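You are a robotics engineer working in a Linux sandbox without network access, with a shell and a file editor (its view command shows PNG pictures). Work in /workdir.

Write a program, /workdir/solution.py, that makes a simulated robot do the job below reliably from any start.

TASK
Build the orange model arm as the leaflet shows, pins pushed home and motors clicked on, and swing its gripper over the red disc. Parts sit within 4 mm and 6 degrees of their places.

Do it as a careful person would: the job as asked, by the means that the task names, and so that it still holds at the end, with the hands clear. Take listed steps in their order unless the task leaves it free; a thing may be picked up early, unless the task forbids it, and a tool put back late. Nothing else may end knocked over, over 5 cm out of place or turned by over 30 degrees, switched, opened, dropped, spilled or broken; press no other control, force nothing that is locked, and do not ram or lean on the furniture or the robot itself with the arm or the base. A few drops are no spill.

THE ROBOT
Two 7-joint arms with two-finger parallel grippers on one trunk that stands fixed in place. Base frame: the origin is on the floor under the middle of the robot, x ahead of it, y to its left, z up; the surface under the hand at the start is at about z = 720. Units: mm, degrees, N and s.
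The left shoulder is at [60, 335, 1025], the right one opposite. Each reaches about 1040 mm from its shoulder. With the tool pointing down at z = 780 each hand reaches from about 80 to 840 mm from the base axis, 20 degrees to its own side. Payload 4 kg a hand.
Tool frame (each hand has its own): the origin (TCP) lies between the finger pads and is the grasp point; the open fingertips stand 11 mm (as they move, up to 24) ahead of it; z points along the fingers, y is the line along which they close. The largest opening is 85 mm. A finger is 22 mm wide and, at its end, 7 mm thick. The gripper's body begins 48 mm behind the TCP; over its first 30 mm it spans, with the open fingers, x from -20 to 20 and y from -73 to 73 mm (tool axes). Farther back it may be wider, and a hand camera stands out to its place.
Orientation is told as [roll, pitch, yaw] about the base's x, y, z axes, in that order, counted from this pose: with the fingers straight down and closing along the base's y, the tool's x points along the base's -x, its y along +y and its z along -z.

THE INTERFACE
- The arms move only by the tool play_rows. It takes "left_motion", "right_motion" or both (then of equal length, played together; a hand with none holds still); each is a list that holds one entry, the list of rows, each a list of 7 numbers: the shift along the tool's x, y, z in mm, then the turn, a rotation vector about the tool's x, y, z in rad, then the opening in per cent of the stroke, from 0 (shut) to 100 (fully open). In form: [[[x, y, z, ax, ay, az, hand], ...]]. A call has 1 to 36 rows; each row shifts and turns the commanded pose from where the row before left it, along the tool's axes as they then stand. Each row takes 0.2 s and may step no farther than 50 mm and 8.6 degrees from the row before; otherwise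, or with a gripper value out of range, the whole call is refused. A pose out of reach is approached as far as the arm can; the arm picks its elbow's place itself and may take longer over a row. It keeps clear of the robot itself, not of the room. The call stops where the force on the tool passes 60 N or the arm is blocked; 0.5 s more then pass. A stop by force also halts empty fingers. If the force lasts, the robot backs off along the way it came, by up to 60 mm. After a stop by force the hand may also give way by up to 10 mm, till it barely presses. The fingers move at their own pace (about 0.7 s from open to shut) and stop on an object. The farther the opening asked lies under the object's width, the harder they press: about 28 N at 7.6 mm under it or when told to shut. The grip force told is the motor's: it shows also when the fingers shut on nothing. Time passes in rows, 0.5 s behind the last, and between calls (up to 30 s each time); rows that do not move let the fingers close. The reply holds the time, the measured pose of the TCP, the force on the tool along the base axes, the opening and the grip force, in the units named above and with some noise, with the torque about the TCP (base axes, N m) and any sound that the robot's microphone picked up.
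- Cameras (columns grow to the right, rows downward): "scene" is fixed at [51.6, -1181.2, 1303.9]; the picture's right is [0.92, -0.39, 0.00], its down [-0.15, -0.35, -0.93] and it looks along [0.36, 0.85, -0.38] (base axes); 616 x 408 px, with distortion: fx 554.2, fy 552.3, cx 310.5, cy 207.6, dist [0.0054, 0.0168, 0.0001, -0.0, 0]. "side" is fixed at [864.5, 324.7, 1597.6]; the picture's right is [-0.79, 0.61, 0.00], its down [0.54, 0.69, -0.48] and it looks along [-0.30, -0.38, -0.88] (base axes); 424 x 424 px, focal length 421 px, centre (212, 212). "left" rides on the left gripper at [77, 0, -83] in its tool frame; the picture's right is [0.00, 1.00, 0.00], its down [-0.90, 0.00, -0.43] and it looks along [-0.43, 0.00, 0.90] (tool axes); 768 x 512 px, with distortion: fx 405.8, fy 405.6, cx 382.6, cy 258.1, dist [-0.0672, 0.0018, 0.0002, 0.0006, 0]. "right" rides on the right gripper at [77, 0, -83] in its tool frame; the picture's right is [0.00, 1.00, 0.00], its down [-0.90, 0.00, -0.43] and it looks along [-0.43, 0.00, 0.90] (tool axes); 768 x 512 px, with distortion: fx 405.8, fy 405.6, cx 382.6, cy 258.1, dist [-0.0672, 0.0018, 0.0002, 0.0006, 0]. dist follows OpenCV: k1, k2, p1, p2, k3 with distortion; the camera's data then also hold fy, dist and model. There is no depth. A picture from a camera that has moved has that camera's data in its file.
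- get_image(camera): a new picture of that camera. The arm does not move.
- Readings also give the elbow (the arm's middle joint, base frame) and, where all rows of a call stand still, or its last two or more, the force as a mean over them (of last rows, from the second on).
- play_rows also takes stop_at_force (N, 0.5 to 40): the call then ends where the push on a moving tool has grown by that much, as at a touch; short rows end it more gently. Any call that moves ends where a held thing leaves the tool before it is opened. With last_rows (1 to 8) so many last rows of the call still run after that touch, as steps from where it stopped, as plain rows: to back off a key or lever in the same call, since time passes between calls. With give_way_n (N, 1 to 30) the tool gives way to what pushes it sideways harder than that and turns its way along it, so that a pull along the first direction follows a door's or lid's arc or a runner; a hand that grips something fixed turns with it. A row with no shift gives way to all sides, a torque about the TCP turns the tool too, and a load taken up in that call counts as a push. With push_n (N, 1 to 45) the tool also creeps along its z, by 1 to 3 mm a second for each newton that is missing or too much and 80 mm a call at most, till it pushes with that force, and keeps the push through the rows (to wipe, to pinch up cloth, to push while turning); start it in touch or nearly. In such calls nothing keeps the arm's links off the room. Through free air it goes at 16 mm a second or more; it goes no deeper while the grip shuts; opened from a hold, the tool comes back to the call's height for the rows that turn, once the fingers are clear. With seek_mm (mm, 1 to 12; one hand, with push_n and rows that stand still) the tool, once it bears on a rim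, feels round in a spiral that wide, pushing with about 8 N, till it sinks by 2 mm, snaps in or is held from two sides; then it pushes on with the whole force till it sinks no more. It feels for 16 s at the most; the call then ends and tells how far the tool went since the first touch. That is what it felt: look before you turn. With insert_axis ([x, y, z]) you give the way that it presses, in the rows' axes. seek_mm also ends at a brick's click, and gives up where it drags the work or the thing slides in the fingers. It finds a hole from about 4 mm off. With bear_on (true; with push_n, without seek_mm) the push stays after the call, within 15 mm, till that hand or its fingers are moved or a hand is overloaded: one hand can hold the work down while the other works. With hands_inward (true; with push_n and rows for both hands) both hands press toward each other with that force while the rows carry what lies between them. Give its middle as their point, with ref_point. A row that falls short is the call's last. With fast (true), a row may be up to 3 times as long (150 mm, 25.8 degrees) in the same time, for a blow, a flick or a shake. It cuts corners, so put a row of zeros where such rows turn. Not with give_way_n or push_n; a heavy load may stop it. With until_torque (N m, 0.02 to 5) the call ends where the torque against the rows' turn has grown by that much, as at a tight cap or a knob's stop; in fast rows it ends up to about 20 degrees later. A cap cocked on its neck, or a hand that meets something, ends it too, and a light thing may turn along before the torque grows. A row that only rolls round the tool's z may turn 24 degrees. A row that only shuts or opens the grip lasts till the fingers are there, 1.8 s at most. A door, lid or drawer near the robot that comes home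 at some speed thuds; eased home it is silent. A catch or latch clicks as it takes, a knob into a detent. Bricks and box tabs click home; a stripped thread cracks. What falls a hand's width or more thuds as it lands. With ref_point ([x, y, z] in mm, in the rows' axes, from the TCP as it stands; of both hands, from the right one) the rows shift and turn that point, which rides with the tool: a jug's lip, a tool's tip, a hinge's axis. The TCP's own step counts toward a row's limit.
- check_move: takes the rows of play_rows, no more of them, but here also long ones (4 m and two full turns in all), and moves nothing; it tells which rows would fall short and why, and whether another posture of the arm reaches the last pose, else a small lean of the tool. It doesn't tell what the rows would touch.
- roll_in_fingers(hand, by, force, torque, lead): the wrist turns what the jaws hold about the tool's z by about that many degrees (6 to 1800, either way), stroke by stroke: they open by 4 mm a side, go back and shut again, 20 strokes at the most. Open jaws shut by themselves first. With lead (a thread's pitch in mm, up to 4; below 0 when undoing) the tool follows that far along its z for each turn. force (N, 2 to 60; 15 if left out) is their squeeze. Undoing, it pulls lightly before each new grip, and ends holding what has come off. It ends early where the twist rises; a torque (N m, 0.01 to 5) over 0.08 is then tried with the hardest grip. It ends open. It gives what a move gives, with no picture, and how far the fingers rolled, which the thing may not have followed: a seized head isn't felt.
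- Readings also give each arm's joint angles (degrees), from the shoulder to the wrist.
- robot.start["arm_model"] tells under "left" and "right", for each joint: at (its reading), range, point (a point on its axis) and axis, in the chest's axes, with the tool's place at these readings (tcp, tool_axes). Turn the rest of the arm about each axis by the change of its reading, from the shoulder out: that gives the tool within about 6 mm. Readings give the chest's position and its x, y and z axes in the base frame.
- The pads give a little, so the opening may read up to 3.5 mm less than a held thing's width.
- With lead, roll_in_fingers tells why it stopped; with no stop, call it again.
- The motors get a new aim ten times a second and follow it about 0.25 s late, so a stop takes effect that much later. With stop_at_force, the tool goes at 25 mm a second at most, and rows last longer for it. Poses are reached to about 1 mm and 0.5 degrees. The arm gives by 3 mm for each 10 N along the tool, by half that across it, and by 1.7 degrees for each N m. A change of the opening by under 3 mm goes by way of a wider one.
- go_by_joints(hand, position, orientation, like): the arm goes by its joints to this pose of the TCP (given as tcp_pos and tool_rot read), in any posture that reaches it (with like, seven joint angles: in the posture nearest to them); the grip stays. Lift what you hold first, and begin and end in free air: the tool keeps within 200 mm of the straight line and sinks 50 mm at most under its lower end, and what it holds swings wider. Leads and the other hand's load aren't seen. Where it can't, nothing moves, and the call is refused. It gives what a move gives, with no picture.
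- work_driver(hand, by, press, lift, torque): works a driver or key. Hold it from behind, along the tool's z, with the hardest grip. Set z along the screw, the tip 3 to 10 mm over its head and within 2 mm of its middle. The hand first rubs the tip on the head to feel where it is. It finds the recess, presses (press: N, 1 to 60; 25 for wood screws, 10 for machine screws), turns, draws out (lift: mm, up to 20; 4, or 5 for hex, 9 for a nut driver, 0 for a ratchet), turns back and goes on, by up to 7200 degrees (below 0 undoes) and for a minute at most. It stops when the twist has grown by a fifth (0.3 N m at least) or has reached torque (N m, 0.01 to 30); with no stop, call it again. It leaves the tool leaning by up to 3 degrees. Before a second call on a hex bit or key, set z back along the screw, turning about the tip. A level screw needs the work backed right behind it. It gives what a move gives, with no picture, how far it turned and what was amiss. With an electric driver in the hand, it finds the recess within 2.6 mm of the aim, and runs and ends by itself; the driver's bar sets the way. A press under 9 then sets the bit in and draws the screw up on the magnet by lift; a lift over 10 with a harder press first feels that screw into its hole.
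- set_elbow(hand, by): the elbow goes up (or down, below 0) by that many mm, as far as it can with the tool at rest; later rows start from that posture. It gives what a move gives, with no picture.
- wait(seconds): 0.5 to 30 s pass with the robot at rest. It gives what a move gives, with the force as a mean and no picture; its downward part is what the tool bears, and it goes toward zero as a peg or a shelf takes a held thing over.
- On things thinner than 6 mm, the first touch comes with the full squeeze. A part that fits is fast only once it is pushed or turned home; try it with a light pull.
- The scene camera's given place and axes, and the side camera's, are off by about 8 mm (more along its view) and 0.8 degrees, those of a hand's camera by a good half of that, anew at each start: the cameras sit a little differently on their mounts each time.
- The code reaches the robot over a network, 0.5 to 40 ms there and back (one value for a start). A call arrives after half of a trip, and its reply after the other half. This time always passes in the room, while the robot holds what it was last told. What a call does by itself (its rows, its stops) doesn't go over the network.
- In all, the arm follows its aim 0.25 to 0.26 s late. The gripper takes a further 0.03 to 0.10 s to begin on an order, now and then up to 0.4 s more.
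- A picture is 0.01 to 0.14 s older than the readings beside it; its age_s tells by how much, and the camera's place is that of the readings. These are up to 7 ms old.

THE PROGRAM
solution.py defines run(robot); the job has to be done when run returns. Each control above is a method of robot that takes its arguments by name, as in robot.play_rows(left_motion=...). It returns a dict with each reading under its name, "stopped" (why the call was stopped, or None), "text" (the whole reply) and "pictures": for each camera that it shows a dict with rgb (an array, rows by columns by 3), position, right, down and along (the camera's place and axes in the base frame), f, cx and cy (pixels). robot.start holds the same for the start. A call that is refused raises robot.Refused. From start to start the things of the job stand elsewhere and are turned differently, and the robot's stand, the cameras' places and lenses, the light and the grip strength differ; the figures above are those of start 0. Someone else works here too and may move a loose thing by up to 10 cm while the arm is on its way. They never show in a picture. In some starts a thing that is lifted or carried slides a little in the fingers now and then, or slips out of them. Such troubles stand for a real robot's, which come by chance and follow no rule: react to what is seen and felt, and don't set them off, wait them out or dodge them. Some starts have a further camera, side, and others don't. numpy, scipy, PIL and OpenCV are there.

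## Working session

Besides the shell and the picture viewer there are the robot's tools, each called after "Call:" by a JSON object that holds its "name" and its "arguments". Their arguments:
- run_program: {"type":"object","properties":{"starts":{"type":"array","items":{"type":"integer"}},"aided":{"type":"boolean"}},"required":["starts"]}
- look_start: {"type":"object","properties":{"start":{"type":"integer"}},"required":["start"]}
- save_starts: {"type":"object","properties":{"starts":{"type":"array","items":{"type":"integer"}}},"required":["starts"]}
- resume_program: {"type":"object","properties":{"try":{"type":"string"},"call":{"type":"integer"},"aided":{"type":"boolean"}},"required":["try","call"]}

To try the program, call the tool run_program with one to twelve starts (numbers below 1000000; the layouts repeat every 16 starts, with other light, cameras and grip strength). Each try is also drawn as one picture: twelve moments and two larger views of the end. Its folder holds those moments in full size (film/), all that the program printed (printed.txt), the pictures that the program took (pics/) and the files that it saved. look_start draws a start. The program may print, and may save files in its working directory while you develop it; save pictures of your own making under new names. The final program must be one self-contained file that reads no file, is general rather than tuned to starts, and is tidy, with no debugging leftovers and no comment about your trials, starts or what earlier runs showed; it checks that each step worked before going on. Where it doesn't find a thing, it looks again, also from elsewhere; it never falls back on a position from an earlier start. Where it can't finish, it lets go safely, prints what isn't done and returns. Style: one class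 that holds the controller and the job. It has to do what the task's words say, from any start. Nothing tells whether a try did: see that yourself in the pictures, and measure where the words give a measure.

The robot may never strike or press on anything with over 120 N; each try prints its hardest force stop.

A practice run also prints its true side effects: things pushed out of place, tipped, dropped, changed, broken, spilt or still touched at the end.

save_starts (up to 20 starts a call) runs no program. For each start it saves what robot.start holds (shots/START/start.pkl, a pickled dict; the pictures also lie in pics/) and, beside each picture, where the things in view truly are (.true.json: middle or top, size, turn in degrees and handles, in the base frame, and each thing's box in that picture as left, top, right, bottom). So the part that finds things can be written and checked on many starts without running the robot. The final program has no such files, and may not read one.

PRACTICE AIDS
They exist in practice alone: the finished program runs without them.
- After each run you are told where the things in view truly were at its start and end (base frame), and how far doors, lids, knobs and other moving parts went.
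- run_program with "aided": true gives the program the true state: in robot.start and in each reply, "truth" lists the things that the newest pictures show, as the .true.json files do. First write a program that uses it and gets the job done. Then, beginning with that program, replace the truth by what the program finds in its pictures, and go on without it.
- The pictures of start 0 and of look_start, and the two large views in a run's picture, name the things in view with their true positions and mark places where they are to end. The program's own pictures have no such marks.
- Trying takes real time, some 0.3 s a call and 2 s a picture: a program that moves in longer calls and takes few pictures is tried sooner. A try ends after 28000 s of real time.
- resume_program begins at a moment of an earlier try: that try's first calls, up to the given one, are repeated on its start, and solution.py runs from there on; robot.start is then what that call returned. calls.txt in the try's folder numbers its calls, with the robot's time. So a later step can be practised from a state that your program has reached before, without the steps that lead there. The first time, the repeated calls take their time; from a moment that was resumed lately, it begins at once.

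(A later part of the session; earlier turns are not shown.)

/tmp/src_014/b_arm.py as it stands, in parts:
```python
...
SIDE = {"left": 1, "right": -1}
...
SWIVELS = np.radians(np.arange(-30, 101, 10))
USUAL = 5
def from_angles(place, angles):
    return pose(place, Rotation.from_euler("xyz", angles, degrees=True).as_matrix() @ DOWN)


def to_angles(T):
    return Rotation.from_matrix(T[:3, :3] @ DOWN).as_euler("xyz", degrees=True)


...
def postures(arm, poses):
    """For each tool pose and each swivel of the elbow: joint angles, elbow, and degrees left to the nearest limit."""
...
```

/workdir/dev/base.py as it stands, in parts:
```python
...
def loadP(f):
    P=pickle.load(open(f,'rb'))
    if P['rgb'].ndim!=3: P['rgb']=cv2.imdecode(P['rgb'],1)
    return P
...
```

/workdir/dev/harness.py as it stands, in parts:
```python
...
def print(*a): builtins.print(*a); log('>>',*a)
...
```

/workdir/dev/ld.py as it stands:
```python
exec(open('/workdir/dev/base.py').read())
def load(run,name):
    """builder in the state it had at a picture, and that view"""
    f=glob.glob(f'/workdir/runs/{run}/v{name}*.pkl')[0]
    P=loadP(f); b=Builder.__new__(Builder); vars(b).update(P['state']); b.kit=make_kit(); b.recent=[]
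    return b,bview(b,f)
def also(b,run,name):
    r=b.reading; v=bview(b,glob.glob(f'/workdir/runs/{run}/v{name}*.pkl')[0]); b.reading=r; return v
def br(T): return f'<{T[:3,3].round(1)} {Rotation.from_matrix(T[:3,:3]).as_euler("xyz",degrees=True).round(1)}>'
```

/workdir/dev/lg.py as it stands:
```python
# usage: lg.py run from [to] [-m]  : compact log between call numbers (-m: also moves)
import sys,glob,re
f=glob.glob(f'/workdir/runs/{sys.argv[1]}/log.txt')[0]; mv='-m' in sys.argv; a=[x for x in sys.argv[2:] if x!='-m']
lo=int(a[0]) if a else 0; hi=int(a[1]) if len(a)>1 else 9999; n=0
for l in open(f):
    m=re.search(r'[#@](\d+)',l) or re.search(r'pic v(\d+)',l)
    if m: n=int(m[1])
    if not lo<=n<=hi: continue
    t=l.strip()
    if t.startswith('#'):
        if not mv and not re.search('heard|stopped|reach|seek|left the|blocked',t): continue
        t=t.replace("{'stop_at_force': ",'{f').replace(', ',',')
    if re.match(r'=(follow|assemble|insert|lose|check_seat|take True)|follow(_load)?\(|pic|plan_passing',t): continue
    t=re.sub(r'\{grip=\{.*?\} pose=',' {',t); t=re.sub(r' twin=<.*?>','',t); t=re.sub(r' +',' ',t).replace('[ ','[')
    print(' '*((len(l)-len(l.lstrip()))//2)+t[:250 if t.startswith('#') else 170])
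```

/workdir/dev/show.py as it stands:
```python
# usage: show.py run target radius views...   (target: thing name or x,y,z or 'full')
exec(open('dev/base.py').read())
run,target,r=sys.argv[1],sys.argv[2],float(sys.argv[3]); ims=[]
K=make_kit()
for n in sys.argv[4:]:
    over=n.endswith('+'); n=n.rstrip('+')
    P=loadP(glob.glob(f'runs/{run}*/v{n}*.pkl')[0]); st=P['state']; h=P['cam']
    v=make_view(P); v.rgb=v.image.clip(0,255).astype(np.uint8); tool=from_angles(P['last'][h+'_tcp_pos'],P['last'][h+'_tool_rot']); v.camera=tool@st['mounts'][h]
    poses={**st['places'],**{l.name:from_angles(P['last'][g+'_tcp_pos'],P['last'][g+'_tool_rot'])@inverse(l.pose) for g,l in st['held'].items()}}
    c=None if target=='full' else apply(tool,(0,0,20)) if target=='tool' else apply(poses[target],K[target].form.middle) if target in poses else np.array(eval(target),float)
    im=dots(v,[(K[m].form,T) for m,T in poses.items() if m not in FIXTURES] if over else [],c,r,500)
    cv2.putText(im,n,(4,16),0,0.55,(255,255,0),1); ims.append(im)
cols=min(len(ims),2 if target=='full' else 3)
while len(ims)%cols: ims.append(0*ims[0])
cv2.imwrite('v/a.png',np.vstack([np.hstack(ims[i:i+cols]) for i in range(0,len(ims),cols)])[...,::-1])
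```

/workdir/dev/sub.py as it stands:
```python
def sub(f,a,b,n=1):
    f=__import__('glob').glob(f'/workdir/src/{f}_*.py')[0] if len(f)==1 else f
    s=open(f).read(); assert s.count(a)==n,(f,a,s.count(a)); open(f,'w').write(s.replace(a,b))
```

```bash
cd /workdir && python3 - <<'E'
exec(open('dev/sub.py').read())
sub('dev/lg.py',"    t=l.strip()\n","""    t=l.strip()
    if t.startswith('check:'):
        k=globals().get('k',0)+1
        if k>1: continue
        t=re.sub(r'(row \\d+),[ \\d,]+',r'\\1.. ',t).replace('(1 is at the shoulder)','').replace('hand would fall short','')
    else:
        if globals().get('k',0)>1: print(f'   (+{k-1} checks)')
        k=0
""")
E
python3 dev/lg.py 014_start9 18 46 -m | cut -c1-200; grep -m1 "check: left" runs/014_start9/log.txt; python3 - <<'E'
exec(open('dev/ld.py').read())
for f in sorted(glob.glob('runs/014_start9/v*.pkl'))[:16]:
    P=loadP(f); L=P['last']; print(f[-9:-4],L['left_tcp_pos'],L['left_tool_rot'],L['left_joint angles'])
E
```

```text
  #19 33s/3.2 r 19 [561.1,-136.4,933.6] [-14.3,-1.2,116.9] F [1.4,-0.4,0.4] w 85.4 0.1
 =look_at [v020r] cpu 1.5
 look_at( [577. -55.9 735. ] 320 [v014r v017r v020r] [left] [15 30] ) @20
  #22 39s/5.8 r 26 [369.8,-449.8,1010.7] [0.0,-0.2,-70.2] F [0.0,0.1,-0.7] w 85.4 0.1
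  check: left : row 2.. (row 2: joint 6, 7 at its end ; short by 20.0 mm and 9.0 degrees; another posture of the arm reaches the last pose)
   (+23 checks)
 =look_at [] cpu 17.0
 look_at( [577. -55.9 735. ] 320 [v014r v017r v020r] [left] [15 30] ) @46
  check: left : row 2.. (row 2: joint 6, 7 at its end ; short by 20.0 mm and 9.0 degrees; another posture of the arm reaches the last pose)
   (+23 checks)
 =look_at [] cpu 16.5
     check: left hand would fall short: row 2, 3, 4, 5, 6, 7, 8, 9, 10, 11, 12, 13, 14 (row 2: joint 6, 7 at its end (1 is at the shoulder); short by 20.0 mm and 9.0 degrees; another posture of the arm reaches the last pose)
v000l [517.8, 353.6, 1013.8] [0.0, 0.0, 0.0] [30.2, 27.4, 52.0, 86.2, -21.8, 77.0, -156.5]
v000r [517.8, 353.6, 1013.8] [0.0, 0.0, 0.0] [30.2, 27.4, 52.0, 86.2, -21.8, 77.0, -156.5]
v005r [370.7, 450.9, 1010.8] [0.0, -0.1, 70.1] [39.0, 48.1, 114.1, 108.7, -43.0, 94.1, -169.3]
v008r [370.8, 450.9, 1010.8] [0.0, -0.1, 70.2] [39.0, 48.1, 114.1, 108.7, -43.0, 94.1, -169.3]
v011r [370.7, 450.8, 1010.8] [0.0, -0.1, 70.1] [39.1, 48.1, 114.1, 108.7, -43.0, 94.1, -169.3]
v014r [370.6, 451.1, 1010.7] [0.0, -0.1, 70.2] [39.0, 48.1, 114.1, 108.7, -43.0, 94.1, -169.3]
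v017r [370.7, 451.0, 1010.8] [0.0, -0.1, 70.2] [39.0, 48.1, 114.1, 108.7, -43.0, 94.1, -169.3]
v020r [370.7, 451.0, 1010.8] [0.0, -0.1, 70.2] [39.0, 48.1, 114.1, 108.7, -43.0, 94.1, -169.3]
v105l [357.1, 210.1, 996.5] [-12.1, 3.5, 56.8] [73.7, 59.4, 130.8, 121.4, -53.9, 107.2, -175.4]
v132l [484.8, 26.8, 978.9] [-25.7, 8.6, 22.2] [68.2, 58.0, 98.5, 97.5, -81.8, 105.0, -175.4]
v137r [369.9, 450.5, 1011.2] [0.0, 0.2, 70.0] [37.7, 50.2, 115.7, 108.5, -44.1, 96.6, -166.9]
v140r [369.9, 450.6, 1011.2] [0.1, 0.2, 70.0] [37.7, 50.2, 115.7, 108.5, -44.1, 96.7, -167.0]
v186l [453.9, 204.6, 817.4] [0.2, 0.1, 26.3] [64.6, 71.3, 93.7, 112.4, -71.1, 86.3, -158.5]
v190l [362.0, 151.4, 971.9] [0.2, -4.5, 30.2] [88.0, 60.7, 117.9, 112.5, -52.0, 96.4, -174.5]
v218l [458.8, 204.4, 816.0] [-0.1, 0.0, 29.9] [64.1, 71.8, 93.7, 111.9, -71.8, 86.6, -162.0]
v242l [575.8, 10.1, 806.9] [0.2, 0.1, -14.7] [61.7, 75.3, 83.6, 69.2, -73.8, 89.4, -158.8]
```

```bash
cd /workdir && python3 dev/lg.py 014_start1 239 275 -m | cut -c1-200 | grep -v "f6} " ; python3 dev/lg.py 014_start5 279 316 -m | cut -c1-200 | grep -v "f6} "
```

```text
  check_seat( lower arm ) @239
    refine turret 0.85 0.75 <[676.4 -39.9 753.8] [0.1 -0. -115.4]> d [0.3 0.5 0. ] [0.1 -0. 0.4]
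   refine lower arm 0.84 0.92 <[677.3 -37.9 847.5] [0.2 1. -115.1]> d [0.9 0.2 0.1] [0. 1. 0.2]
assemble( shoulder pin ) @239
 plan( shoulder pin <[653.8 -33.6 796.7] [-89.9 -0. -115.4]> ) = {hand=left pick= {<[776.1 163.1 766.2] [178.9 9.4 177. ]> opening=21 cost=5.06} taken={pose=<[-8. -13.8 -1
 take( left shoulder pin {<[776.1 163.1 766.2] [178.9 9.4 177. ]> opening=21 cost=5.06} ) @239
  check: right : row 14.. (row 14: joint 6, 7 at its end ; short by 28.0 mm and 13.0 degrees; another posture of the arm reaches the last pose)
   (+7 checks)
  #248 370s/1.4 l 2 [369.9,450.8,1008.1] [0.1,0.1,69.8] F [-0.06,-0.06,0.05] w 21.3 0.1
  #250 373s/3.1 l 15 [763.3,163.6,835.1] [1.1,-9.6,-3.3] F [0.1,-0.1,1.3] w 21.3 0.0
  refine shoulder pin 0.80 1.00 <[759.8 164.7 736. ] [-65.6 1.1 -90.7]> d [-0.2 0.5 1. ] [-0. -1.9 0.9]
  #255 379s/1.5 l 2 [777.1,163.9,765.8] [1.1,-9.5,-0.8] F [-0.14,0.18,-0.06] w 7.9 45.0
  #256 380s/1.7 l 3 [776.7,163.8,791.1] [1.0,-9.5,-0.8] F [-0.2,-0.1,-0.9] w 7.9 44.9
 pass_over( left {hand=left pick={grip={name=shoulder pin pose=<[-20.3 0. 28.4] [180. 75. 180.]> width=8 cost=0.00 spares=[20 13 7] square=<[-20.3 0. 28.4] [180. 75. 180.]
  #257 387s/7.6 r 2 [671.7,-48.6,948.8] [-0.1,-14.5,64.7] F [-0.03,-0.15,-0.23] w 38.2 0.1
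  check: right : row 14.. (row 14: joint 6, 7 at its end ; short by 28.0 mm and 13.0 degrees; another posture of the arm reaches the last pose)
   (+7 checks)
 =pass_over False cpu 1.9
assemble( shoulder pin ) @265
 pass_over( left {hand=left pick={grip={name=shoulder pin pose=<[-20.3 0. 28.4] [180. 75. 180.]> width=8 cost=0.00 spares=[20 13 7] square=<[-20.3 0. 28.4] [180. 75. 180.]
  check: right : row 14.. (row 14: joint 6, 7 at its end ; short by 28.0 mm and 13.0 degrees; another posture of the arm reaches the last pose)
   (+7 checks)
 =pass_over False cpu 1.2
assemble( shoulder pin ) @273
 pass_over( left {hand=left pick={grip={name=shoulder pin pose=<[-20.3 0. 28.4] [180. 75. 180.]> width=8 cost=0.00 spares=[20 13 7] square=<[-20.3 0. 28.4] [180. 75. 180.]
  check: right : row 14.. (row 14: joint 6, 7 at its end ; short by 28.0 mm and 13.0 degrees; another posture of the arm reaches the last pose)
   (+7 checks)
 =pass_over False cpu 1.9
   refine pedestal 0.73 0.44 <[625.6 10.5 729.9] [-0. -0.1 -90. ]> d [-0.2 -0. 0. ] [0.1 0. -0.1]
   refine turret 0.83 0.67 <[625.6 10.7 754.4] [0.1 -0.3 -113.3]> d [0.4 -0.4 0.2] [-0.1 -0.5 -0.1]
   refine shoulder pin 0.74 0.72 <[608.5 12.6 797.3] [-89.8 -0.3 -111.6]> d [1.2 0.1 -0.4] [0.2 -1.7 -0. ]
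 =squeeze None cpu 4.7
assemble( forearm ) @279
 plan( forearm <[628.7 19.3 885.3] [-0.3 0.9 -113. ]> ) = {hand=right pick= {<[665.7 -390.5 750. ] [180. -0. -103.8]> opening=52 cost=0.00} cost=1.52} cpu 0.4
 take( right forearm {<[665.7 -390.5 750. ] [180. -0. -103.8]> opening=52 cost=0.00} ) @279
  check: left : row 9.. (row 9: joint 6, 7 at its end ; short by 34.0 mm and 7.0 degrees; another posture of the arm reaches the last pose)
   (+7 checks)
  #288 456s/1.5 r 2 [593.9,-43.6,855.6] [0.0,44.8,-112.8] F [-0.16,-0.3,-0.15] w 52.3 0.0
  #290 463s/8.0 r 33 [667.5,-390.0,820.8] [0.2,0.1,76.4] F [0.3,0.4,1.0] w 52.3 0.1
  refine forearm 0.74 1.00 <[665.4 -391.2 720. ] [0. 0. 76.1]> d [-0.7 0. -0. ] [0. -0. -0.1]
  #297 471s/2.4 r 2 [665.3,-391.1,750.0] [0.2,0.2,75.9] F [0.04,0.06,0.07] w 32.1 32.0
  #298 472s/2.9 r 3 [665.9,-390.3,774.9] [0.2,0.2,76.0] F [0.4,0.0,-1.8] w 32.1 32.0
 insert( forearm right {<[628.7 18.8 915.3] [-179.7 -0.9 67. ]> opening=52 cost=1.52} ) @298
  check: left : row 9.. (row 9: joint 6, 7 at its end ; short by 34.0 mm and 7.0 degrees; another posture of the arm reaches the last pose)
   (+7 checks)
assemble( forearm ) @306
 insert( forearm right {<[628.7 18.8 915.3] [-179.7 -0.9 67. ]> opening=52 cost=1.52} ) @306
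  check: left : row 9.. (row 9: joint 6, 7 at its end ; short by 34.0 mm and 7.0 degrees; another posture of the arm reaches the last pose)
   (+7 checks)
assemble( forearm ) @314
 insert( forearm right {<[628.7 18.8 915.3] [-179.7 -0.9 67. ]> opening=52 cost=1.52} ) @314
  check: left : row 9.. (row 9: joint 6, 7 at its end ; short by 34.0 mm and 7.0 degrees; another posture of the arm reaches the last pose)
   (+7 checks)
```

```bash
cd /workdir && python3 - <<'E'
exec(open('dev/ld.py').read())
np.set_printoptions(precision=0)
for s in (0,1,2,3,4,5,6,7,8,9,10,15):
    prev={}
    for f in sorted(glob.glob(f'runs/014_start{s}/v*.pkl')):
        P=pickle.load(open(f,'rb')); L=P['last']
        for h in SIDE:
            T=from_angles(L[h+'_tcp_pos'],L[h+'_tool_rot']); p=postures(P['state']['arms'][h],T); J=np.array(L[h+'_joint angles'])
            k=np.linalg.norm(p.elbow[0]-L[h+'_elbow'],axis=1).argmin()
            if (abs(J[6]-p.joints[0,USUAL,6])>100 or abs(J[6])>172) and abs(J-prev.get(h,0)).max()>8:
                print(s,f[-9:-4],h[0],T[:3,3],to_angles(T),'J',J,'sw',round(np.degrees(SWIVELS[k])),'usual',p.joints[0,USUAL]); prev[h]=J
E
```

```text
0 v222l l [595. 218. 804.] [ -2.  38. 176.] J [ 29.  40.  16. 124.  -4. -20. -13.] sw -10 usual [  -3.   44.  -30.  123.  129.   36. -134.]
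1 v230r r [680. -34. 938.] [  0. -15.  64.] J [  -0.   66.  -77.   50. -121.  -81.   16.] sw 70 usual [  12.   51.  -24.   51.   10.   69. -145.]
2 v232l l [592. 115. 805.] [ -2.  38. 176.] J [ 48.  44.  24. 116. -24. -11.  -7.] sw -20 usual [  13.   46.  -29.  115.  112.   39. -128.]
3 v265l l [596. 314. 804.] [ -2.  40. 176.] J [ -5.  40.  -9. 127. -10. -28.  15.] sw 10 usual [ -19.   44.  -30.  127.  149.   33. -139.]
3 v499r r [ 376. -135.  883.] [17. -6.  3.] J [  1.  18. -22. 126. -15.  28. 175.] sw 10 usual [-18.  23. -50. 126.  11.  27. 147.]
5 v237l l [644. 214. 804.] [ -2.  39. 177.] J [  46.   50.   44.  116. -134.   23.  107.] sw -30 usual [  -2.   46.  -28.  114.  123.   32. -126.]
5 v247l l [546.  51. 815.] [ 32.  13. 164.] J [ -22.   65.  -64.   97. -137.  -34.  152.] sw 60 usual [ -4.  48. -27.  98. -26.  29.  28.]
5 v255l l [596.  67. 872.] [ 31.  12. 164.] J [ -23.   66.  -72.   84. -139.  -49.  156.] sw 60 usual [ -5.  46. -28.  85. -17.  43.  18.]
6 v296l l [646. 266. 802.] [ -1.  40. 176.] J [  9.  43.   1. 118.  -9. -21.   6.] sw 0 usual [ -11.   46.  -28.  117.  138.   30. -132.]
7 v166r r [ 501. -332.  813.] [0. 0. 2.] J [ -7.  36.  -9. 105.   8.  39. 175.] sw 10 usual [-21.  39. -32. 106.  29.  44. 155.]
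8 v225l l [595. 166. 803.] [ -2.  39. 176.] J [ 32.  41.  10. 121. -28. -20.   7.] sw -10 usual [   6.   45.  -29.  120.  123.   38. -134.]
9 v000l l [ 518.  354. 1014.] [0. 0. 0.] J [  30.   27.   52.   86.  -22.   77. -156.] sw -30 usual [-29.  26. -41.  85.  17.  75. 167.]
9 v005r l [ 371.  451. 1011.] [-0. -0. 70.] J [  39.   48.  114.  109.  -43.   94. -169.] sw -30 usual [-83.  15. -76. 108.  16.  69. 111.]
9 v105l l [357. 210. 996.] [-12.   3.  57.] J [  74.   59.  131.  121.  -54.  107. -175.] sw -30 usual [ -76.   14. -107.  120.   12.   52.   87.]
9 v132l l [485.  27. 979.] [-26.   9.  22.] J [  68.   58.   98.   98.  -82.  105. -175.] sw -30 usual [ -5.  28. -40.  96.  -6.  46. 130.]
9 v137r l [ 370.  450. 1011.] [ 0.  0. 70.] J [  38.   50.  116.  108.  -44.   97. -167.] sw -30 usual [-83.  15. -76. 108.  16.  70. 112.]
9 v186l l [454. 205. 817.] [ 0.  0. 26.] J [  65.   71.   94.  112.  -71.   86. -158.] sw -30 usual [ -5.  37. -34. 111.  30.  42. 107.]
9 v190l l [362. 151. 972.] [ 0. -4. 30.] J [  88.   61.  118.  112.  -52.   96. -174.] sw -30 usual [-16.  18. -64. 111.  23.  63.  91.]
9 v218l l [459. 204. 816.] [-0.  0. 30.] J [  64.   72.   94.  112.  -72.   87. -162.] sw -30 usual [ -5.  37. -34. 110.  30.  41. 104.]
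9 v242l l [576.  10. 807.] [  0.   0. -15.] J [  62.   75.   84.   69.  -74.   89. -159.] sw -30 usual [ 21.  55. -24.  67.  23.  62. 148.]
```

```bash
cd /workdir && python3 dev/lg.py 014_start10 179 226 -m | cut -c1-220 | grep -v "{f6} .*F .* w [0-9.]* [0-9.]*$"
```

```text
  check_seat( disc ) @179
    refine cradle 0.00 0.01 <[576.5 -234.5 789.5] [-0.2 -0.4 -89.7]> d [-0.2 0.4 -0. ] [0. 0. 0.2]
   refine disc 0.85 1.00 <[576.2 -235.3 800.7] [1.5 0.7 -90.1]> d [0.6 -0.1 -1.9] [1.7 1.2 -0.2]
assemble( lower arm ) @179
 plan( lower arm <[577.2 -87. 847.2] [0.1 0.2 -119.6]> ) = {hand=left pick= {<[406. -22.5 748.5] [-180. -1.3 -142.6]> opening=51.10 cost=0.88} taken={pose=<[3.4 0. -35.7] 
 take( left lower arm {<[406. -22.5 748.5] [-180. -1.3 -142.6]> opening=51.10 cost=0.88} ) @179
  #181 310s/3.9 r 15 [368.4,-450.7,1010.2] [0.0,0.4,-70.4] F [0.8,-1.1,0.5] w 78.3 0.0
  #182 311s/1.3 l 2 [373.0,450.0,1009.3] [-0.1,-0.1,70.1] F [-0.18,0.21,0.16] w 51.7 0.0
  #184 315s/2.9 l 15 [403.8,-22.8,815.2] [0.3,1.3,37.4] F [0.9,-0.2,0.3] w 51.7 0.0
  refine lower arm 0.90 1.00 <[398.1 -28.8 733.5] [90. 0. 143.5]> d [-0.5 -0. 0.6] [-0. -0.1 -0. ]
  #191 322s/1.5 l 2 [407.4,-22.4,749.9] [0.2,1.1,37.2] F [-0.02,-0.07,0.29] w 31.0 40.6
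  #192 323s/2.0 l 3 [407.7,-23.1,775.9] [0.2,1.1,37.2] F [0.4,-0.2,-1.0] w 31.0 40.6
 pass_over( left {hand=left pick={grip={name=lower arm pose=<[-3.1 15. 10.3] [94.3 73.7 4.5]> width=31.10 cost=0.00 spares=[20 13 7] square=<[-3.1 15. 10.3] [94.3 73.7 4.5
  #193 326s/2.7 r 2 [368.2,-450.4,1010.3] [-0.1,0.4,-70.4] F [0.0,-0.03,-0.02] w 43.6 0.0
  #195 328s/3.8 l 9 [489.1,-58.9,861.3] [-27.9,37.8,49.2] F [0.5,-0.2,-1.2] w 30.9 40.6
   refine lower arm 0.89 0.92 <[484.8 -77. 853.7] [131.8 11.4 170.2]> d [-0.6 -3.1 1.8] [-1.8 -0.1 -0.7]
 =pass_over False cpu 0.6
assemble( lower arm ) @196
 pass_over( left {hand=left pick={grip={name=lower arm pose=<[-2.7 17.8 9.1] [100.7 73.5 11.3]> width=31.10 cost=0.00 spares=[20 13 7] square=<[-3.1 15. 10.3] [94.3 73.7 4
  #198 330s/1.3 l 2 [489.8,-58.8,863.1] [-28.0,38.6,49.1] F [-0.1,0.4,-1.5] w 30.9 40.6
   refine lower arm 0.88 0.92 <[485.4 -77.1 855.7] [132.6 11.1 170.4]> d [-0. -0.1 0. ] [-0. 0. -0.1]
  #201 338s/9.9 r 36 [464.0,-182.1,936.0] [37.6,-19.4,23.5] F [-0.5,0.2,0.5] w 43.6 0.1
  #202 340s/2.1 r 5 [474.6,-151.3,927.2] [46.2,-0.8,0.9] F [1.1,0.2,-0.1] w 43.6 0.1
  refine lower arm 0.71 1.00 <[485.1 -76.4 857.3] [132.2 11.1 170.3]> d [0.1 1.5 -0.7] [-0.3 0. 0.1]
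  #209 347s/2.1 r 2 [473.5,-101.1,880.1] [46.6,-1.1,1.6] F [0.02,-0.6,0.08] w 28.4 40.4
  #210 348s/1.9 l 2 [489.9,-58.5,863.3] [-28.0,38.5,49.1] F [0.02,0.22,0.02] w 43.5 0.1
  #211 349s/1.9 l 3 [489.3,-39.1,880.6] [-28.1,38.5,49.1] F [0.8,0.4,0.4] w 43.5 0.1
  #212 350s/1.9 l 3 [490.3,-8.2,911.7] [-28.0,38.5,49.1] F [0.3,-0.3,-0.4] w 43.5 0.0
  #214 354s/5.2 l 14 [366.8,450.8,1009.8] [-0.2,0.1,70.2] F [0.0,-0.1,-0.1] w 43.5 0.1
 =pass_over True cpu 1.6
assemble( lower arm ) @214
 insert( lower arm right {<[578.8 -84.1 882.9] [179.9 -15.2 60.5]> opening=47.60 cost=0.19} ) @214
  #216 362s/12.7 r 36 [578.2,-83.2,938.9] [0.0,15.1,-119.5] F [-0.1,0.0,-0.7] w 28.0 40.9
   refine lower arm 0.73 0.96 <[576.1 -86.8 905.8] [-179.7 4.1 60.1]> d [-0.8 -0. -2.6] [0.3 -4.2 0.4]
   refine turret 0.84 1.15 <[575.8 -89.5 753.9] [-0. 0.1 -119.7]> d [0.2 -0.2 0.3] [-0.1 -0.1 -0.1]
  #223 368s/2.7 r 8 {f6} [579.1,-84.6,909.6] [0.3,19.1,-118.8] F [0.0,1.2,1.6] w 28.0 40.8 stopped in row 3 (right hand): the force on the tool changed by as much as was asked; the commanded pose now lies on the row's li
  #224 385s/43.6 r 3 {'push_n': 8,'seek_mm': 4,'insert_axis': [-0.33,-0.01,0.95]} [578.9,-84.6,909.5] [0.5,19.6,-119.6] F [-0.9,-0.18,7.38] w 28.0 40.8 the right tool went since the first touch: [-0.1,0.2,-0.1]
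  #225 386s/3.1 r 3 [577.0,-87.4,922.4] [0.0,19.0,-119.2] F [0.4,-0.4,-0.7] w 28.0 40.8
assemble( lower arm ) @225
 insert( lower arm right {<[577.9 -85.5 880.8] [179.7 -19.3 60.8]> opening=47.60 cost=0.30} ) @225
```

```bash
cd /workdir && python3 dev/lg.py 014_start15 406 440 -m | cut -c1-220 
```

```text
   =look_at [v406r] cpu 1.3
    refine forearm 0.34 1.05 <[581.5 -29.3 884.7] [1.1 -0.4 -113.9]> d [-1.1 0.3 0.6] [0.2 0.5 0.9]
   refine conduit 0.52 1.41 <[550.2 -101.5 913.6] [0.3 -2.1 -113.6]> d [-1. 2.5 2.5] [-0.5 -1.1 1.2]
   refine conduit 0.41 1.41 <[549. -100.9 915.5] [0.5 -0.6 -113. ]> d [-1. 1.3 -1.5] [-0.4 0.4 1.8]
   refine conduit 0.33 1.41 <[548.3 -100.8 917.2] [1. -0.5 -112.7]> d [-0.8 0.5 -5.8] [0.2 0.5 2.1]
assemble( gripper ) @406
 plan( gripper <[516. -171.8 849.7] [0.9 -0.9 -114.8]> ) = {hand=right pick= {<[461.2 -61.5 815.8] [-180. -0. 91.4]> opening=46 cost=0.32} cost=1.44} cpu 4.5
 take( right gripper {<[461.2 -61.5 815.8] [-180. -0. 91.4]> opening=46 cost=0.32} ) @406
  #407 677s/5.7 r 2 [505.7,-76.7,1061.6] [-0.2,-9.5,-29.8] F [-0.02,-0.07,0.14] w 46.3 0.1
  #409 679s/3.0 r 10 [460.4,-62.0,886.8] [-0.1,-0.3,-88.5] F [0.4,0.4,0.8] w 46.3 0.0
  refine gripper 0.76 1.00 <[461.4 -61.5 719.8] [0. -0. 91.8]> d [0. -0.2 0. ] [0. -0. 0.4]
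  #411 682s/3.1 r 5 {f6} [462.1,-61.1,836.7] [0.1,0.1,-88.4] F [1.2,0.6,0.5] w 46.3 0.0
  #412 683s/1.4 r 2 {f6} [461.3,-62.3,822.7] [0.1,0.1,-87.9] F [0.5,-0.4,-0.3] w 46.3 0.1
  #413 684s/1.0 r 1 {f6} [461.5,-62.5,815.2] [-0.1,-0.3,-88.3] F [-0.3,0.6,-0.6] w 46.3 0.1
  #414 685s/1.1 r 1 {f6} [461.3,-60.6,816.0] [0.2,0.2,-88.2] F [0.3,0.1,-0.7] w 46.3 0.0
  #415 686s/1.1 r 1 {f6} [461.3,-61.6,815.6] [-0.3,0.1,-88.3] F [0.5,-0.5,-0.7] w 46.3 0.1
  #416 687s/1.8 r 2 [461.3,-62.0,815.2] [-0.3,0.0,-88.2] F [-0.07,-0.04,0.07] w 25.9 29.0
  #417 688s/1.9 r 3 [461.2,-62.2,841.4] [-0.3,0.0,-88.2] F [-0.2,0.1,0.5] w 25.9 29.0
 insert( gripper right {<[515.4 -169.8 945.7] [-179.1 -0.9 -114.8]> opening=46 cost=0.00} ) @417
  #419 696s/12.0 r 36 [513.5,-163.4,1067.9] [-0.6,1.1,72.0] F [-0.8,-0.9,-1.0] w 25.9 28.8
  #420 698s/2.6 r 4 [515.4,-167.8,1037.9] [-0.7,1.1,65.3] F [0.0,-0.3,-0.8] w 25.9 29.2
   refine gripper 0.81 0.98 <[514.8 -170. 942.1] [0.3 -1.1 -114.8]> d [0.4 -0.8 0.2] [-0.4 -0. -0.1]
   refine forearm 0.36 1.07 <[581.6 -29.4 884.8] [1.3 -0.5 -113.9]> d [-1. 0.4 0.6] [0.4 0.5 0.9]
  #422 700s/2.3 r 2 {f6} [514.5,-167.1,1018.7] [-1.1,1.1,65.3] F [-0.2,0.5,-0.7] w 25.9 29.0
  #423 700s/1.2 r 1 {f6} [515.6,-167.9,1014.1] [-1.2,0.6,65.3] F [-0.2,-0.8,0.4] w 25.9 28.6
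  #424 701s/1.3 r 1 {f6} [514.9,-168.5,1010.9] [-1.7,1.1,65.3] F [-0.5,0.0,0.4] w 25.9 28.9
  #425 703s/4.1 r 17 {f3} [515.1,-169.2,996.4] [-1.6,1.2,65.3] F [-0.1,0.4,1.4] w 25.9 28.4 stopped in row 6 (right hand): the force on the tool changed by as much as was asked; the commanded pose now lies on the row's l
  #426 708s/15.5 r 3 {'push_n': 8,'seek_mm': 4,'insert_axis': [-0.0,0.01,1.0]} [512.0,-177.6,973.4] [-0.9,8.4,65.5] F [-1.0,-1.74,5.05] w 25.9 29.2 the right tool went since the first touch: [-3.6,-7.7,-19.7] stopped in 
  #427 710s/5.1 r 2 [512.0,-177.3,973.6] [-0.9,8.4,65.6] F [-0.05,-0.26,0.76] w 46.1 0.0 heard: thud
  #428 711s/2.3 r 3 [512.7,-173.0,996.7] [-1.0,8.4,65.5] F [0.4,0.2,0.2] w 46.1 0.1 heard: thud
  #429 712s/1.6 r 3 [515.7,-168.5,1040.9] [-0.9,8.4,65.5] F [-0.1,0.8,-1.6] w 46.1 0.1
  check_seat( gripper ) @430
    refine forearm 0.71 0.39 <[579.7 -30.3 884.2] [0.8 -0.9 -113.3]> d [0.5 -0.9 0. ] [-0.1 0.1 1.4]
   refine gripper 0.22 0.74 <[518. -174.3 849.5] [2. 0.5 -112. ]> d [1.1 -0.1 -0.1] [1.2 1.4 1.3]
   refine gripper 0.16 0.64 <[518.4 -172.9 855.8] [1.6 -1.6 -113.2]> d [-0.3 -0.2 0.2] [0.8 -0.7 0.2]
   refine gripper 0.17 0.69 <[518.3 -173.1 861.5] [1.3 -0.7 -112.9]> d [0. -0.2 -0.1] [0.5 0.2 0.4]
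   refine gripper 0.15 0.76 <[518.2 -173.4 867.4] [1. 0.2 -112.9]> d [0.5 -0. -0.2] [0.3 1.1 0.5]
   refine gripper 0.21 0.80 <[518. -173.9 873.7] [0.7 0.9 -113. ]> d [1.1 0.1 0.1] [-0. 1.8 0.3]
   refine gripper 0.20 0.82 <[518.6 -172.9 879.2] [0.9 -1. -112.9]> d [-0. 0.2 -0.4] [0.1 -0.1 0.5]
   refine gripper 0.16 0.88 <[517.6 -172.8 885.1] [-0.1 -0.7 -113.3]> d [0.4 -0.6 -0.5] [-0.9 0.2 0.1]
   refine gripper 0.23 0.92 <[518.1 -174.4 891.3] [1.9 -2. -113. ]> d [1.8 0.6 -0.4] [1.1 -1.1 0.4]
   refine gripper 0.15 0.94 <[518.8 -172.3 897.9] [1.8 -1.3 -114. ]> d [-0.4 0.5 0.3] [1. -0.4 -0.6]
   refine gripper 0.15 0.94 <[518.3 -173.2 903.4] [2.2 -0.8 -113.8]> d [0.7 0.4 -0.3] [1.4 0.1 -0.5]
   refine gripper 0.11 0.98 <[518.7 -172. 909.8] [2.5 -1.5 -113.6]> d [-0.4 0.4 0.2] [1.8 -0.6 -0.2]
   refine gripper 0.11 1.00 <[517.9 -171.4 915.5] [1.9 -0.9 -113.8]> d [-0.5 -0.4 -0.1] [1.1 -0. -0.5]
   look_at( [518.3 -172.6 889.6] 240 [v430r] ) @430
    #432 719s/3.7 r 18 [566.7,-172.9,1015.7] [0.2,-9.6,179.9] F [-0.1,-0.5,-0.4] w 46.1 0.1
    #433 720s/1.0 r 2 [566.8,-172.8,1015.7] [0.2,-9.6,179.9] F [0.11,0.06,0.04] w 84.8 0.1
   =look_at [v434r] cpu 1.4
    refine forearm 0.78 0.85 <[579.1 -30.2 884.6] [-0.2 -0.7 -113.3]> d [0.2 -0.6 0.4] [-1. 0.2 0.1]
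   refine gripper 0.21 0.97 <[516.5 -174.1 850.1] [0.8 0.4 -112.4]> d [1.4 -0.6 0.6] [1. 1.1 0.8]
   refine gripper 0.11 0.86 <[517.5 -171.7 856.8] [-1.3 -0.8 -112.4]> d [-1.1 -0.6 1.3] [-1.1 -0.1 0.9]
   refine gripper 0.12 0.88 <[517.4 -172.4 861.4] [-0.9 -0.5 -112.5]> d [-0.4 -0.4 -0.2] [-0.7 0.2 0.7]
   refine gripper 0.10 0.96 <[517.1 -173.4 867.2] [-0.5 -0.2 -112.9]> d [0.7 -0.3 -0.3] [-0.3 0.5 0.4]
   refine gripper 0.16 1.07 <[516.9 -173.5 875.2] [-0.1 1.1 -112.5]> d [1. -0.5 1.7] [0.1 1.8 0.8]
   refine gripper 0.16 1.10 <[517.9 -172.6 878.7] [0.3 -0.1 -113.3]> d [-0.2 0. -0.8] [0.5 0.6 -0. ]
   refine gripper 0.13 1.18 <[517.6 -172.8 883.6] [-0.3 -1.2 -114.3]> d [0.2 -0.1 -1.9] [-0.1 -0.5 -1.1]
   refine gripper 0.10 1.29 <[518.2 -171. 890.8] [-0.5 0.2 -113.1]> d [-1.6 -0.3 -0.7] [-0.3 0.9 0.2]
   refine gripper 0.09 1.30 <[517.6 -172.3 897.9] [-0.9 -1.7 -113.1]> d [-0.1 -0.4 0.4] [-0.7 -1. 0.2]
   refine gripper 0.08 1.34 <[517.6 -171.7 902.8] [-1.3 -0.1 -113.1]> d [-0.6 -0.7 -0.7] [-1.1 0.6 0.1]
   refine gripper 0.06 1.41 <[517.4 -172.5 911.1] [-1.3 -1.5 -112.5]> d [0.4 -0.6 1.5] [-1.1 -0.8 0.7]
   refine gripper 0.07 1.41 <[518.2 -172.6 915.5] [-0.9 -1.7 -113.2]> d [0.1 0.2 -0. ] [-0.7 -0.9 0. ]
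   look_at( [517.9 -172.6 889.5] 240 [v430r v434r] ) @434
    #436 727s/2.4 r 14 [517.8,-125.5,1015.5] [0.1,-9.6,-90.0] F [0.0,0.3,-0.7] w 84.8 0.1
   =look_at [v437r] cpu 1.8
    refine forearm 0.74 1.03 <[579.5 -30.2 885. ] [0.3 -0.6 -113.3]> d [-0.1 0.3 0.4] [0.5 0.1 0. ]
   refine gripper 0.19 1.11 <[515.9 -172.5 848.7] [0.3 1.5 -113.1]> d [0.4 -2.4 -0.9] [-0.1 2.1 0.1]
   refine gripper 0.10 1.03 <[518.4 -171.8 857.1] [-0.7 -0.5 -112.8]> d [-1.1 -0.4 1.5] [-1. 0. 0.5]
   refine gripper 0.10 1.05 <[518.4 -172.5 861.1] [-0.2 -0.3 -112.7]> d [-0.5 -0. -0.5] [-0.5 0.2 0.5]
   refine gripper 0.09 1.17 <[517.7 -173. 867.6] [0.6 0.4 -112.7]> d [0.3 -0.5 0. ] [0.3 1. 0.5]
   refine gripper 0.09 1.27 <[517.8 -172.3 875.3] [0.2 -0.2 -112.3]> d [-0.3 -0.6 1.7] [-0.1 0.4 0.9]
   refine gripper 0.13 1.33 <[518.1 -171.9 878.7] [0.2 0.6 -113. ]> d [-0.8 -0.5 -0.9] [-0.1 1.2 0.2]
   refine gripper 0.09 1.46 <[517.9 -172.4 885.1] [-0.2 -0. -113.6]> d [-0.1 -0.4 -0.5] [-0.5 0.6 -0.4]
   refine gripper 0.12 1.58 <[517.6 -170.9 890.1] [-0.9 -0. -112.6]> d [-1.3 -1.3 -1.5] [-1.2 0.5 0.6]
   refine gripper 0.07 1.58 <[517.6 -171.8 898. ] [-1. -1.3 -113. ]> d [-0.5 -0.9 0.4] [-1.3 -0.7 0.2]
   refine gripper 0.08 1.65 <[517.5 -172. 903.1] [-1.2 -0.2 -112.9]> d [-0.2 -0.8 -0.5] [-1.5 0.3 0.3]
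   refine gripper 0.05 1.72 <[517.4 -172.7 910.9] [0.9 -1.5 -113.2]> d [0.6 -0.7 1.3] [0.6 -0.9 0. ]
   refine gripper 0.07 1.73 <[518.8 -172.8 915.8] [-0. -1.6 -113.2]> d [0.2 0.7 0.2] [-0.4 -1. 0.1]
   lose( gripper ) @437
assemble( gripper ) @437
 find( gripper ) @437
  look_at( [508.9 -185.5 719.8] 380 [] ) @437
   #439 732s/1.8 r 5 [485.2,-178.2,989.4] [5.1,16.5,-88.1] F [0.2,0.0,-0.9] w 84.8 0.0
  =look_at [v440r] cpu 0.4
  refine gripper 0.24 1.28 <[516.9 -172.2 849.1] [1.3 -2.7 -113.1]> d [-0.3 -1.6 -0.5] [1. -2.1 0.2]
  refine gripper 0.23 1.24 <[519.9 -172.5 855. ] [0.3 -1.5 -113.3]> d [-1.2 1.2 -0.6] [0. -0.9 -0.1]
  refine gripper 0.13 1.26 <[518.4 -172.4 860.6] [0.5 -0.4 -114.8]> d [-0.6 -0.2 -1. ] [0.1 0.2 -1.6]
  refine gripper 0.11 1.36 <[517.3 -173.7 867.8] [0.5 -0.2 -112.4]> d [1.2 -0.5 0.2] [0.2 0.4 0.9]
  refine gripper 0.09 1.50 <[517.6 -172.3 874.9] [0.2 0.6 -111.4]> d [-0.3 -0.8 1.3] [-0.2 1.1 1.8]
  refine gripper 0.12 1.56 <[518. -172.9 878.5] [0.6 -0. -111.8]> d [0.2 -0.2 -1.1] [0.3 0.5 1.5]
  refine gripper 0.09 1.71 <[517.7 -172.9 885.6] [-0.5 -0.7 -115.7]> d [0.4 -0.4 -0. ] [-0.9 -0.1 -2.5]
  refine gripper 0.17 1.83 <[517.4 -170.9 889.7] [-0.8 0.7 -112. ]> d [-1.3 -1.4 -1.9] [-1.1 1.3 1.2]
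  refine gripper 0.08 1.84 <[517.9 -171.2 898. ] [-0.9 -0.8 -113. ]> d [-1.1 -0.8 0.4] [-1.3 -0.2 0.3]
  refine gripper 0.10 1.88 <[518.4 -170.5 903. ] [-1.2 1.1 -113.6]> d [-1.9 -0.6 -0.6] [-1.6 1.6 -0.4]
  refine gripper 0.07 1.98 <[518.8 -171.5 911.1] [2.1 -0.2 -114.4]> d [-1.1 0.2 1.6] [1.7 0.3 -1.2]
  refine gripper 0.08 1.98 <[519.5 -172.3 916.1] [1.5 -0. -114.2]> d [-0.5 1.1 0.5] [1.1 0.5 -0.9]
  recognise( gripper [v440r] ) = {pose=<[538. -146.8 729.8] [-0. 0. 136.3]> score=0.42 share=0.73} cpu 4.4
  look_at( [538. -146.8 769.8] 270 [v440r] ) @440
```

```bash
cd /workdir && python3 dev/lg.py 014_start15 335 405 | grep -v "refine conduit 0.[0-3]" | cut -c1-170; python3 dev/show.py 014_start15 forearm 120 393+ 421+ 421 && cp v/a.png v/b.png;  python3 dev/show.py 014_start10 turret 90 217 217+ 228+
```

```text
  check_seat( blue motor ) @335
    refine forearm 0.77 0.74 <[579.1 -31.4 884.4] [-0.7 -0.2 -114.3]> d [0.6 -0.6 0.5] [0.1 0.8 -0.1]
   refine blue motor 0.66 1.00 <[579.1 -31.2 920.7] [-0.4 -0.3 -114.2]> d [-0. -0.5 0.3] [0.3 -0.1 0.1]
assemble( elbow pin ) @335
 plan( elbow pin <[558.4 -22. 898. ] [-90.7 -0.2 -114.3]> ) = {hand=left pick= {<[640.5 94.9 749.2] [-179.5 -24.5 0. ]> opening=35 cost=3.75} cost=6.92} cpu 2.1
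 take( left elbow pin {<[640.5 94.9 749.2] [-179.5 -24.5 0. ]> opening=35 cost=3.75} ) @335
  refine elbow pin 0.88 1.00 <[658.5 95. 735.8] [-65.5 0.5 -90.2]> d [0.1 0.1 0.3] [0. 0.4 -0.2]
 insert( elbow pin left {<[549. -17.7 917.6] [179.8 0.7 -24.3]> opening=42 cost=2.67} ) @346
   refine elbow pin 0.85 0.92 <[508.3 -2.3 898.1] [73.9 -89.5 81.7]> d [0.6 0.2 -0.2] [-0.2 0.6 -0.3]
   refine forearm 0.75 0.78 <[579.3 -31.3 884.8] [-0.9 0.1 -114.4]> d [-0.1 0.2 0.3] [-0.2 0.3 -0.2]
  check_seat( elbow pin ) @358
    refine forearm 0.81 0.88 <[579.4 -30.9 883.8] [-0.3 -0.9 -114.3]> d [-0.5 -0.1 -1. ] [0.6 -1. 0.1]
   refine elbow pin 0.47 0.28 <[558.8 -20.7 897.1] [-89.9 -0.9 -114.9]> d [-0.6 0.1 -0.1] [0.3 0.6 -0. ]
   refine elbow pin 0.08 0.43 <[553.5 -18.3 897.1] [-90.2 -0.9 -114.8]> d [-0.6 0.1 0. ] [0.1 0.5 -0. ]
   refine elbow pin 0.06 0.59 <[548.1 -16.2 897.1] [-90.2 -0.9 -114.5]> d [-0.3 0.1 0.3] [0. 0.1 -0. ]
   refine elbow pin 0.02 0.72 <[542.6 -13. 897.3] [-90.1 -0.9 -115. ]> d [-0.9 -0.1 -0. ] [0.1 0.7 0. ]
   refine elbow pin 0.02 0.80 <[536.6 -10.6 897.6] [-90.5 -0.8 -114.4]> d [-0.7 -0.3 -0.5] [-0.2 0.1 0. ]
   look_at( [571.7 -27.2 897.1] 240 [v358l] ) @358
   =look_at [v362l] cpu 2.1
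    refine forearm 0.80 1.26 <[579.7 -30.8 884.3] [-0.2 -0.6 -114.3]> d [-0.2 0.2 0.5] [0.1 0.2 0. ]
   refine elbow pin 0.56 0.82 <[558.2 -20.3 895.9] [-88.5 -0.7 -114.7]> d [-0.6 1.8 -1. ] [1.6 0.4 -0. ]
   refine elbow pin 0.23 0.90 <[555. -18.7 896.1] [-89.1 -0.6 -115.8]> d [-0.7 1.5 1.4] [1.1 1.4 -0. ]
   refine elbow pin 0.09 1.08 <[548. -15.8 897.2] [-90.4 -0.7 -114. ]> d [-0.4 0.5 -0.1] [-0.2 -0.3 -0. ]
   refine elbow pin 0.09 1.19 <[542.4 -13.6 898.5] [-89.6 -0.7 -116.1]> d [-0.1 -0.8 -0.2] [0.5 1.8 -0. ]
   refine elbow pin 0.05 1.25 <[537.8 -11.3 897.5] [-90.4 -0.6 -113.4]> d [-0.3 0.3 0.7] [-0.2 -1. 0. ]
assemble( elbow pin ) @362
 squeeze( elbow pin ) @362
  approach( elbow pin [{pose=<[0. 8.3 -1. ] [90. 0. 0.]> width=74 cost=0 spares=[0] square=<[0. 8.3 -1. ] [90. 0. 0.]>} {pose=<[0. 12.3 -1. ] [90. 0. 0.]> width=74 cost=1
    refine forearm 0.79 1.36 <[580. -30.8 884.8] [0.3 -0.5 -114.4]> d [-0.1 0.3 0.5] [0.4 0.2 -0.1]
  =approach right cpu 1.7
   refine pedestal 0.09 0.12 <[576.6 -38.5 729.9] [0.2 0.5 -89.7]> d [-0.4 0.4 0. ] [0.1 0.1 0. ]
   refine turret 0.49 0.24 <[576.1 -40.3 754.1] [0.3 -0.2 -114. ]> d [0.4 0.7 -0. ] [0.5 -0. 1. ]
   refine lower arm 0.27 0.17 <[575.4 -38.6 847.6] [-0.8 1. -117. ]> d [-0. -0.9 0. ] [-0.4 -0. -2.9]
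   refine forearm 0.67 0.51 <[580.5 -30.5 884.4] [0.8 -0.6 -114.5]> d [-0.5 0.3 -0.3] [0.6 -0.2 -0.1]
   refine elbow pin 0.81 0.75 <[565.6 -23.4 897.5] [-89.4 -0.7 -114.2]> d [-0.1 0. -0.5] [-0.2 -0.4 -0. ]
 =squeeze None cpu 2.3
assemble( conduit ) @378
 plan( conduit <[547.5 -101.9 910.9] [0.8 -0.6 -114.5]> ) = {hand=right pick= {<[420.3 -275.3 771.4] [180. -0. 45.6]> opening=30.80 cost=0.00} cost=0.20} cpu 0.1
 take( right conduit {<[420.3 -275.3 771.4] [180. -0. 45.6]> opening=30.80 cost=0.00} ) @378
  refine conduit 0.83 1.00 <[420.4 -275.4 719.8] [0. -0. 45.6]> d [0. -0.1 -0. ] [0. -0. -0.]
 insert( conduit right {<[547.1 -101.1 962.5] [-179.2 -0.6 -114.5]> opening=30.80 cost=0.20} ) @389
   refine conduit 0.76 0.83 <[546.3 -100.4 947.5] [-0.7 0.5 65.4]> d [0.3 0.1 0.2] [0. -0.3 -0.1]
   refine forearm 0.70 0.54 <[580.8 -30.2 884.2] [0.9 -0.9 -114.8]> d [-0.4 0.1 -0.3] [0. -0.3 -0.3]
  #396 637s/1.4 r 3 {f3} [548.0,-99.4,971.2] [-0.7,1.4,65.5] F [-0.8,1.1,-0.7] w 10.8 28.6 stopped in row 2 (right hand): the force on the tool changed by as much as was 
  #397 655s/41.5 r 3 {'push_n': 8,'seek_mm': 4,'insert_axis': [-0.01,-0.0,1.0]} [552.0,-100.7,961.8] [-0.8,1.2,68.6] F [-1.25,-3.18,7.62] w 10.8 28.6 the right tool went 
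  check_seat( conduit ) @401
    refine forearm 0.37 0.64 <[581.4 -29.1 884.8] [1. -0.3 -113.9]> d [-1.2 0.1 0.7] [0.2 0.6 0.9]
   look_at( [547.4 -100.9 934.1] 240 [v401r] ) @401Traceback (most recent call last):
  File "/workdir/dev/show.py", line 7, in <module>
    P=loadP(glob.glob(f'runs/{run}*/v{n}*.pkl')[0]); st=P['state']; h=P['cam']
            ~~~~~~~~~~~~~~~~~~~~~~~~~~~~~~~~~~~^^^
IndexError: list index out of range
```

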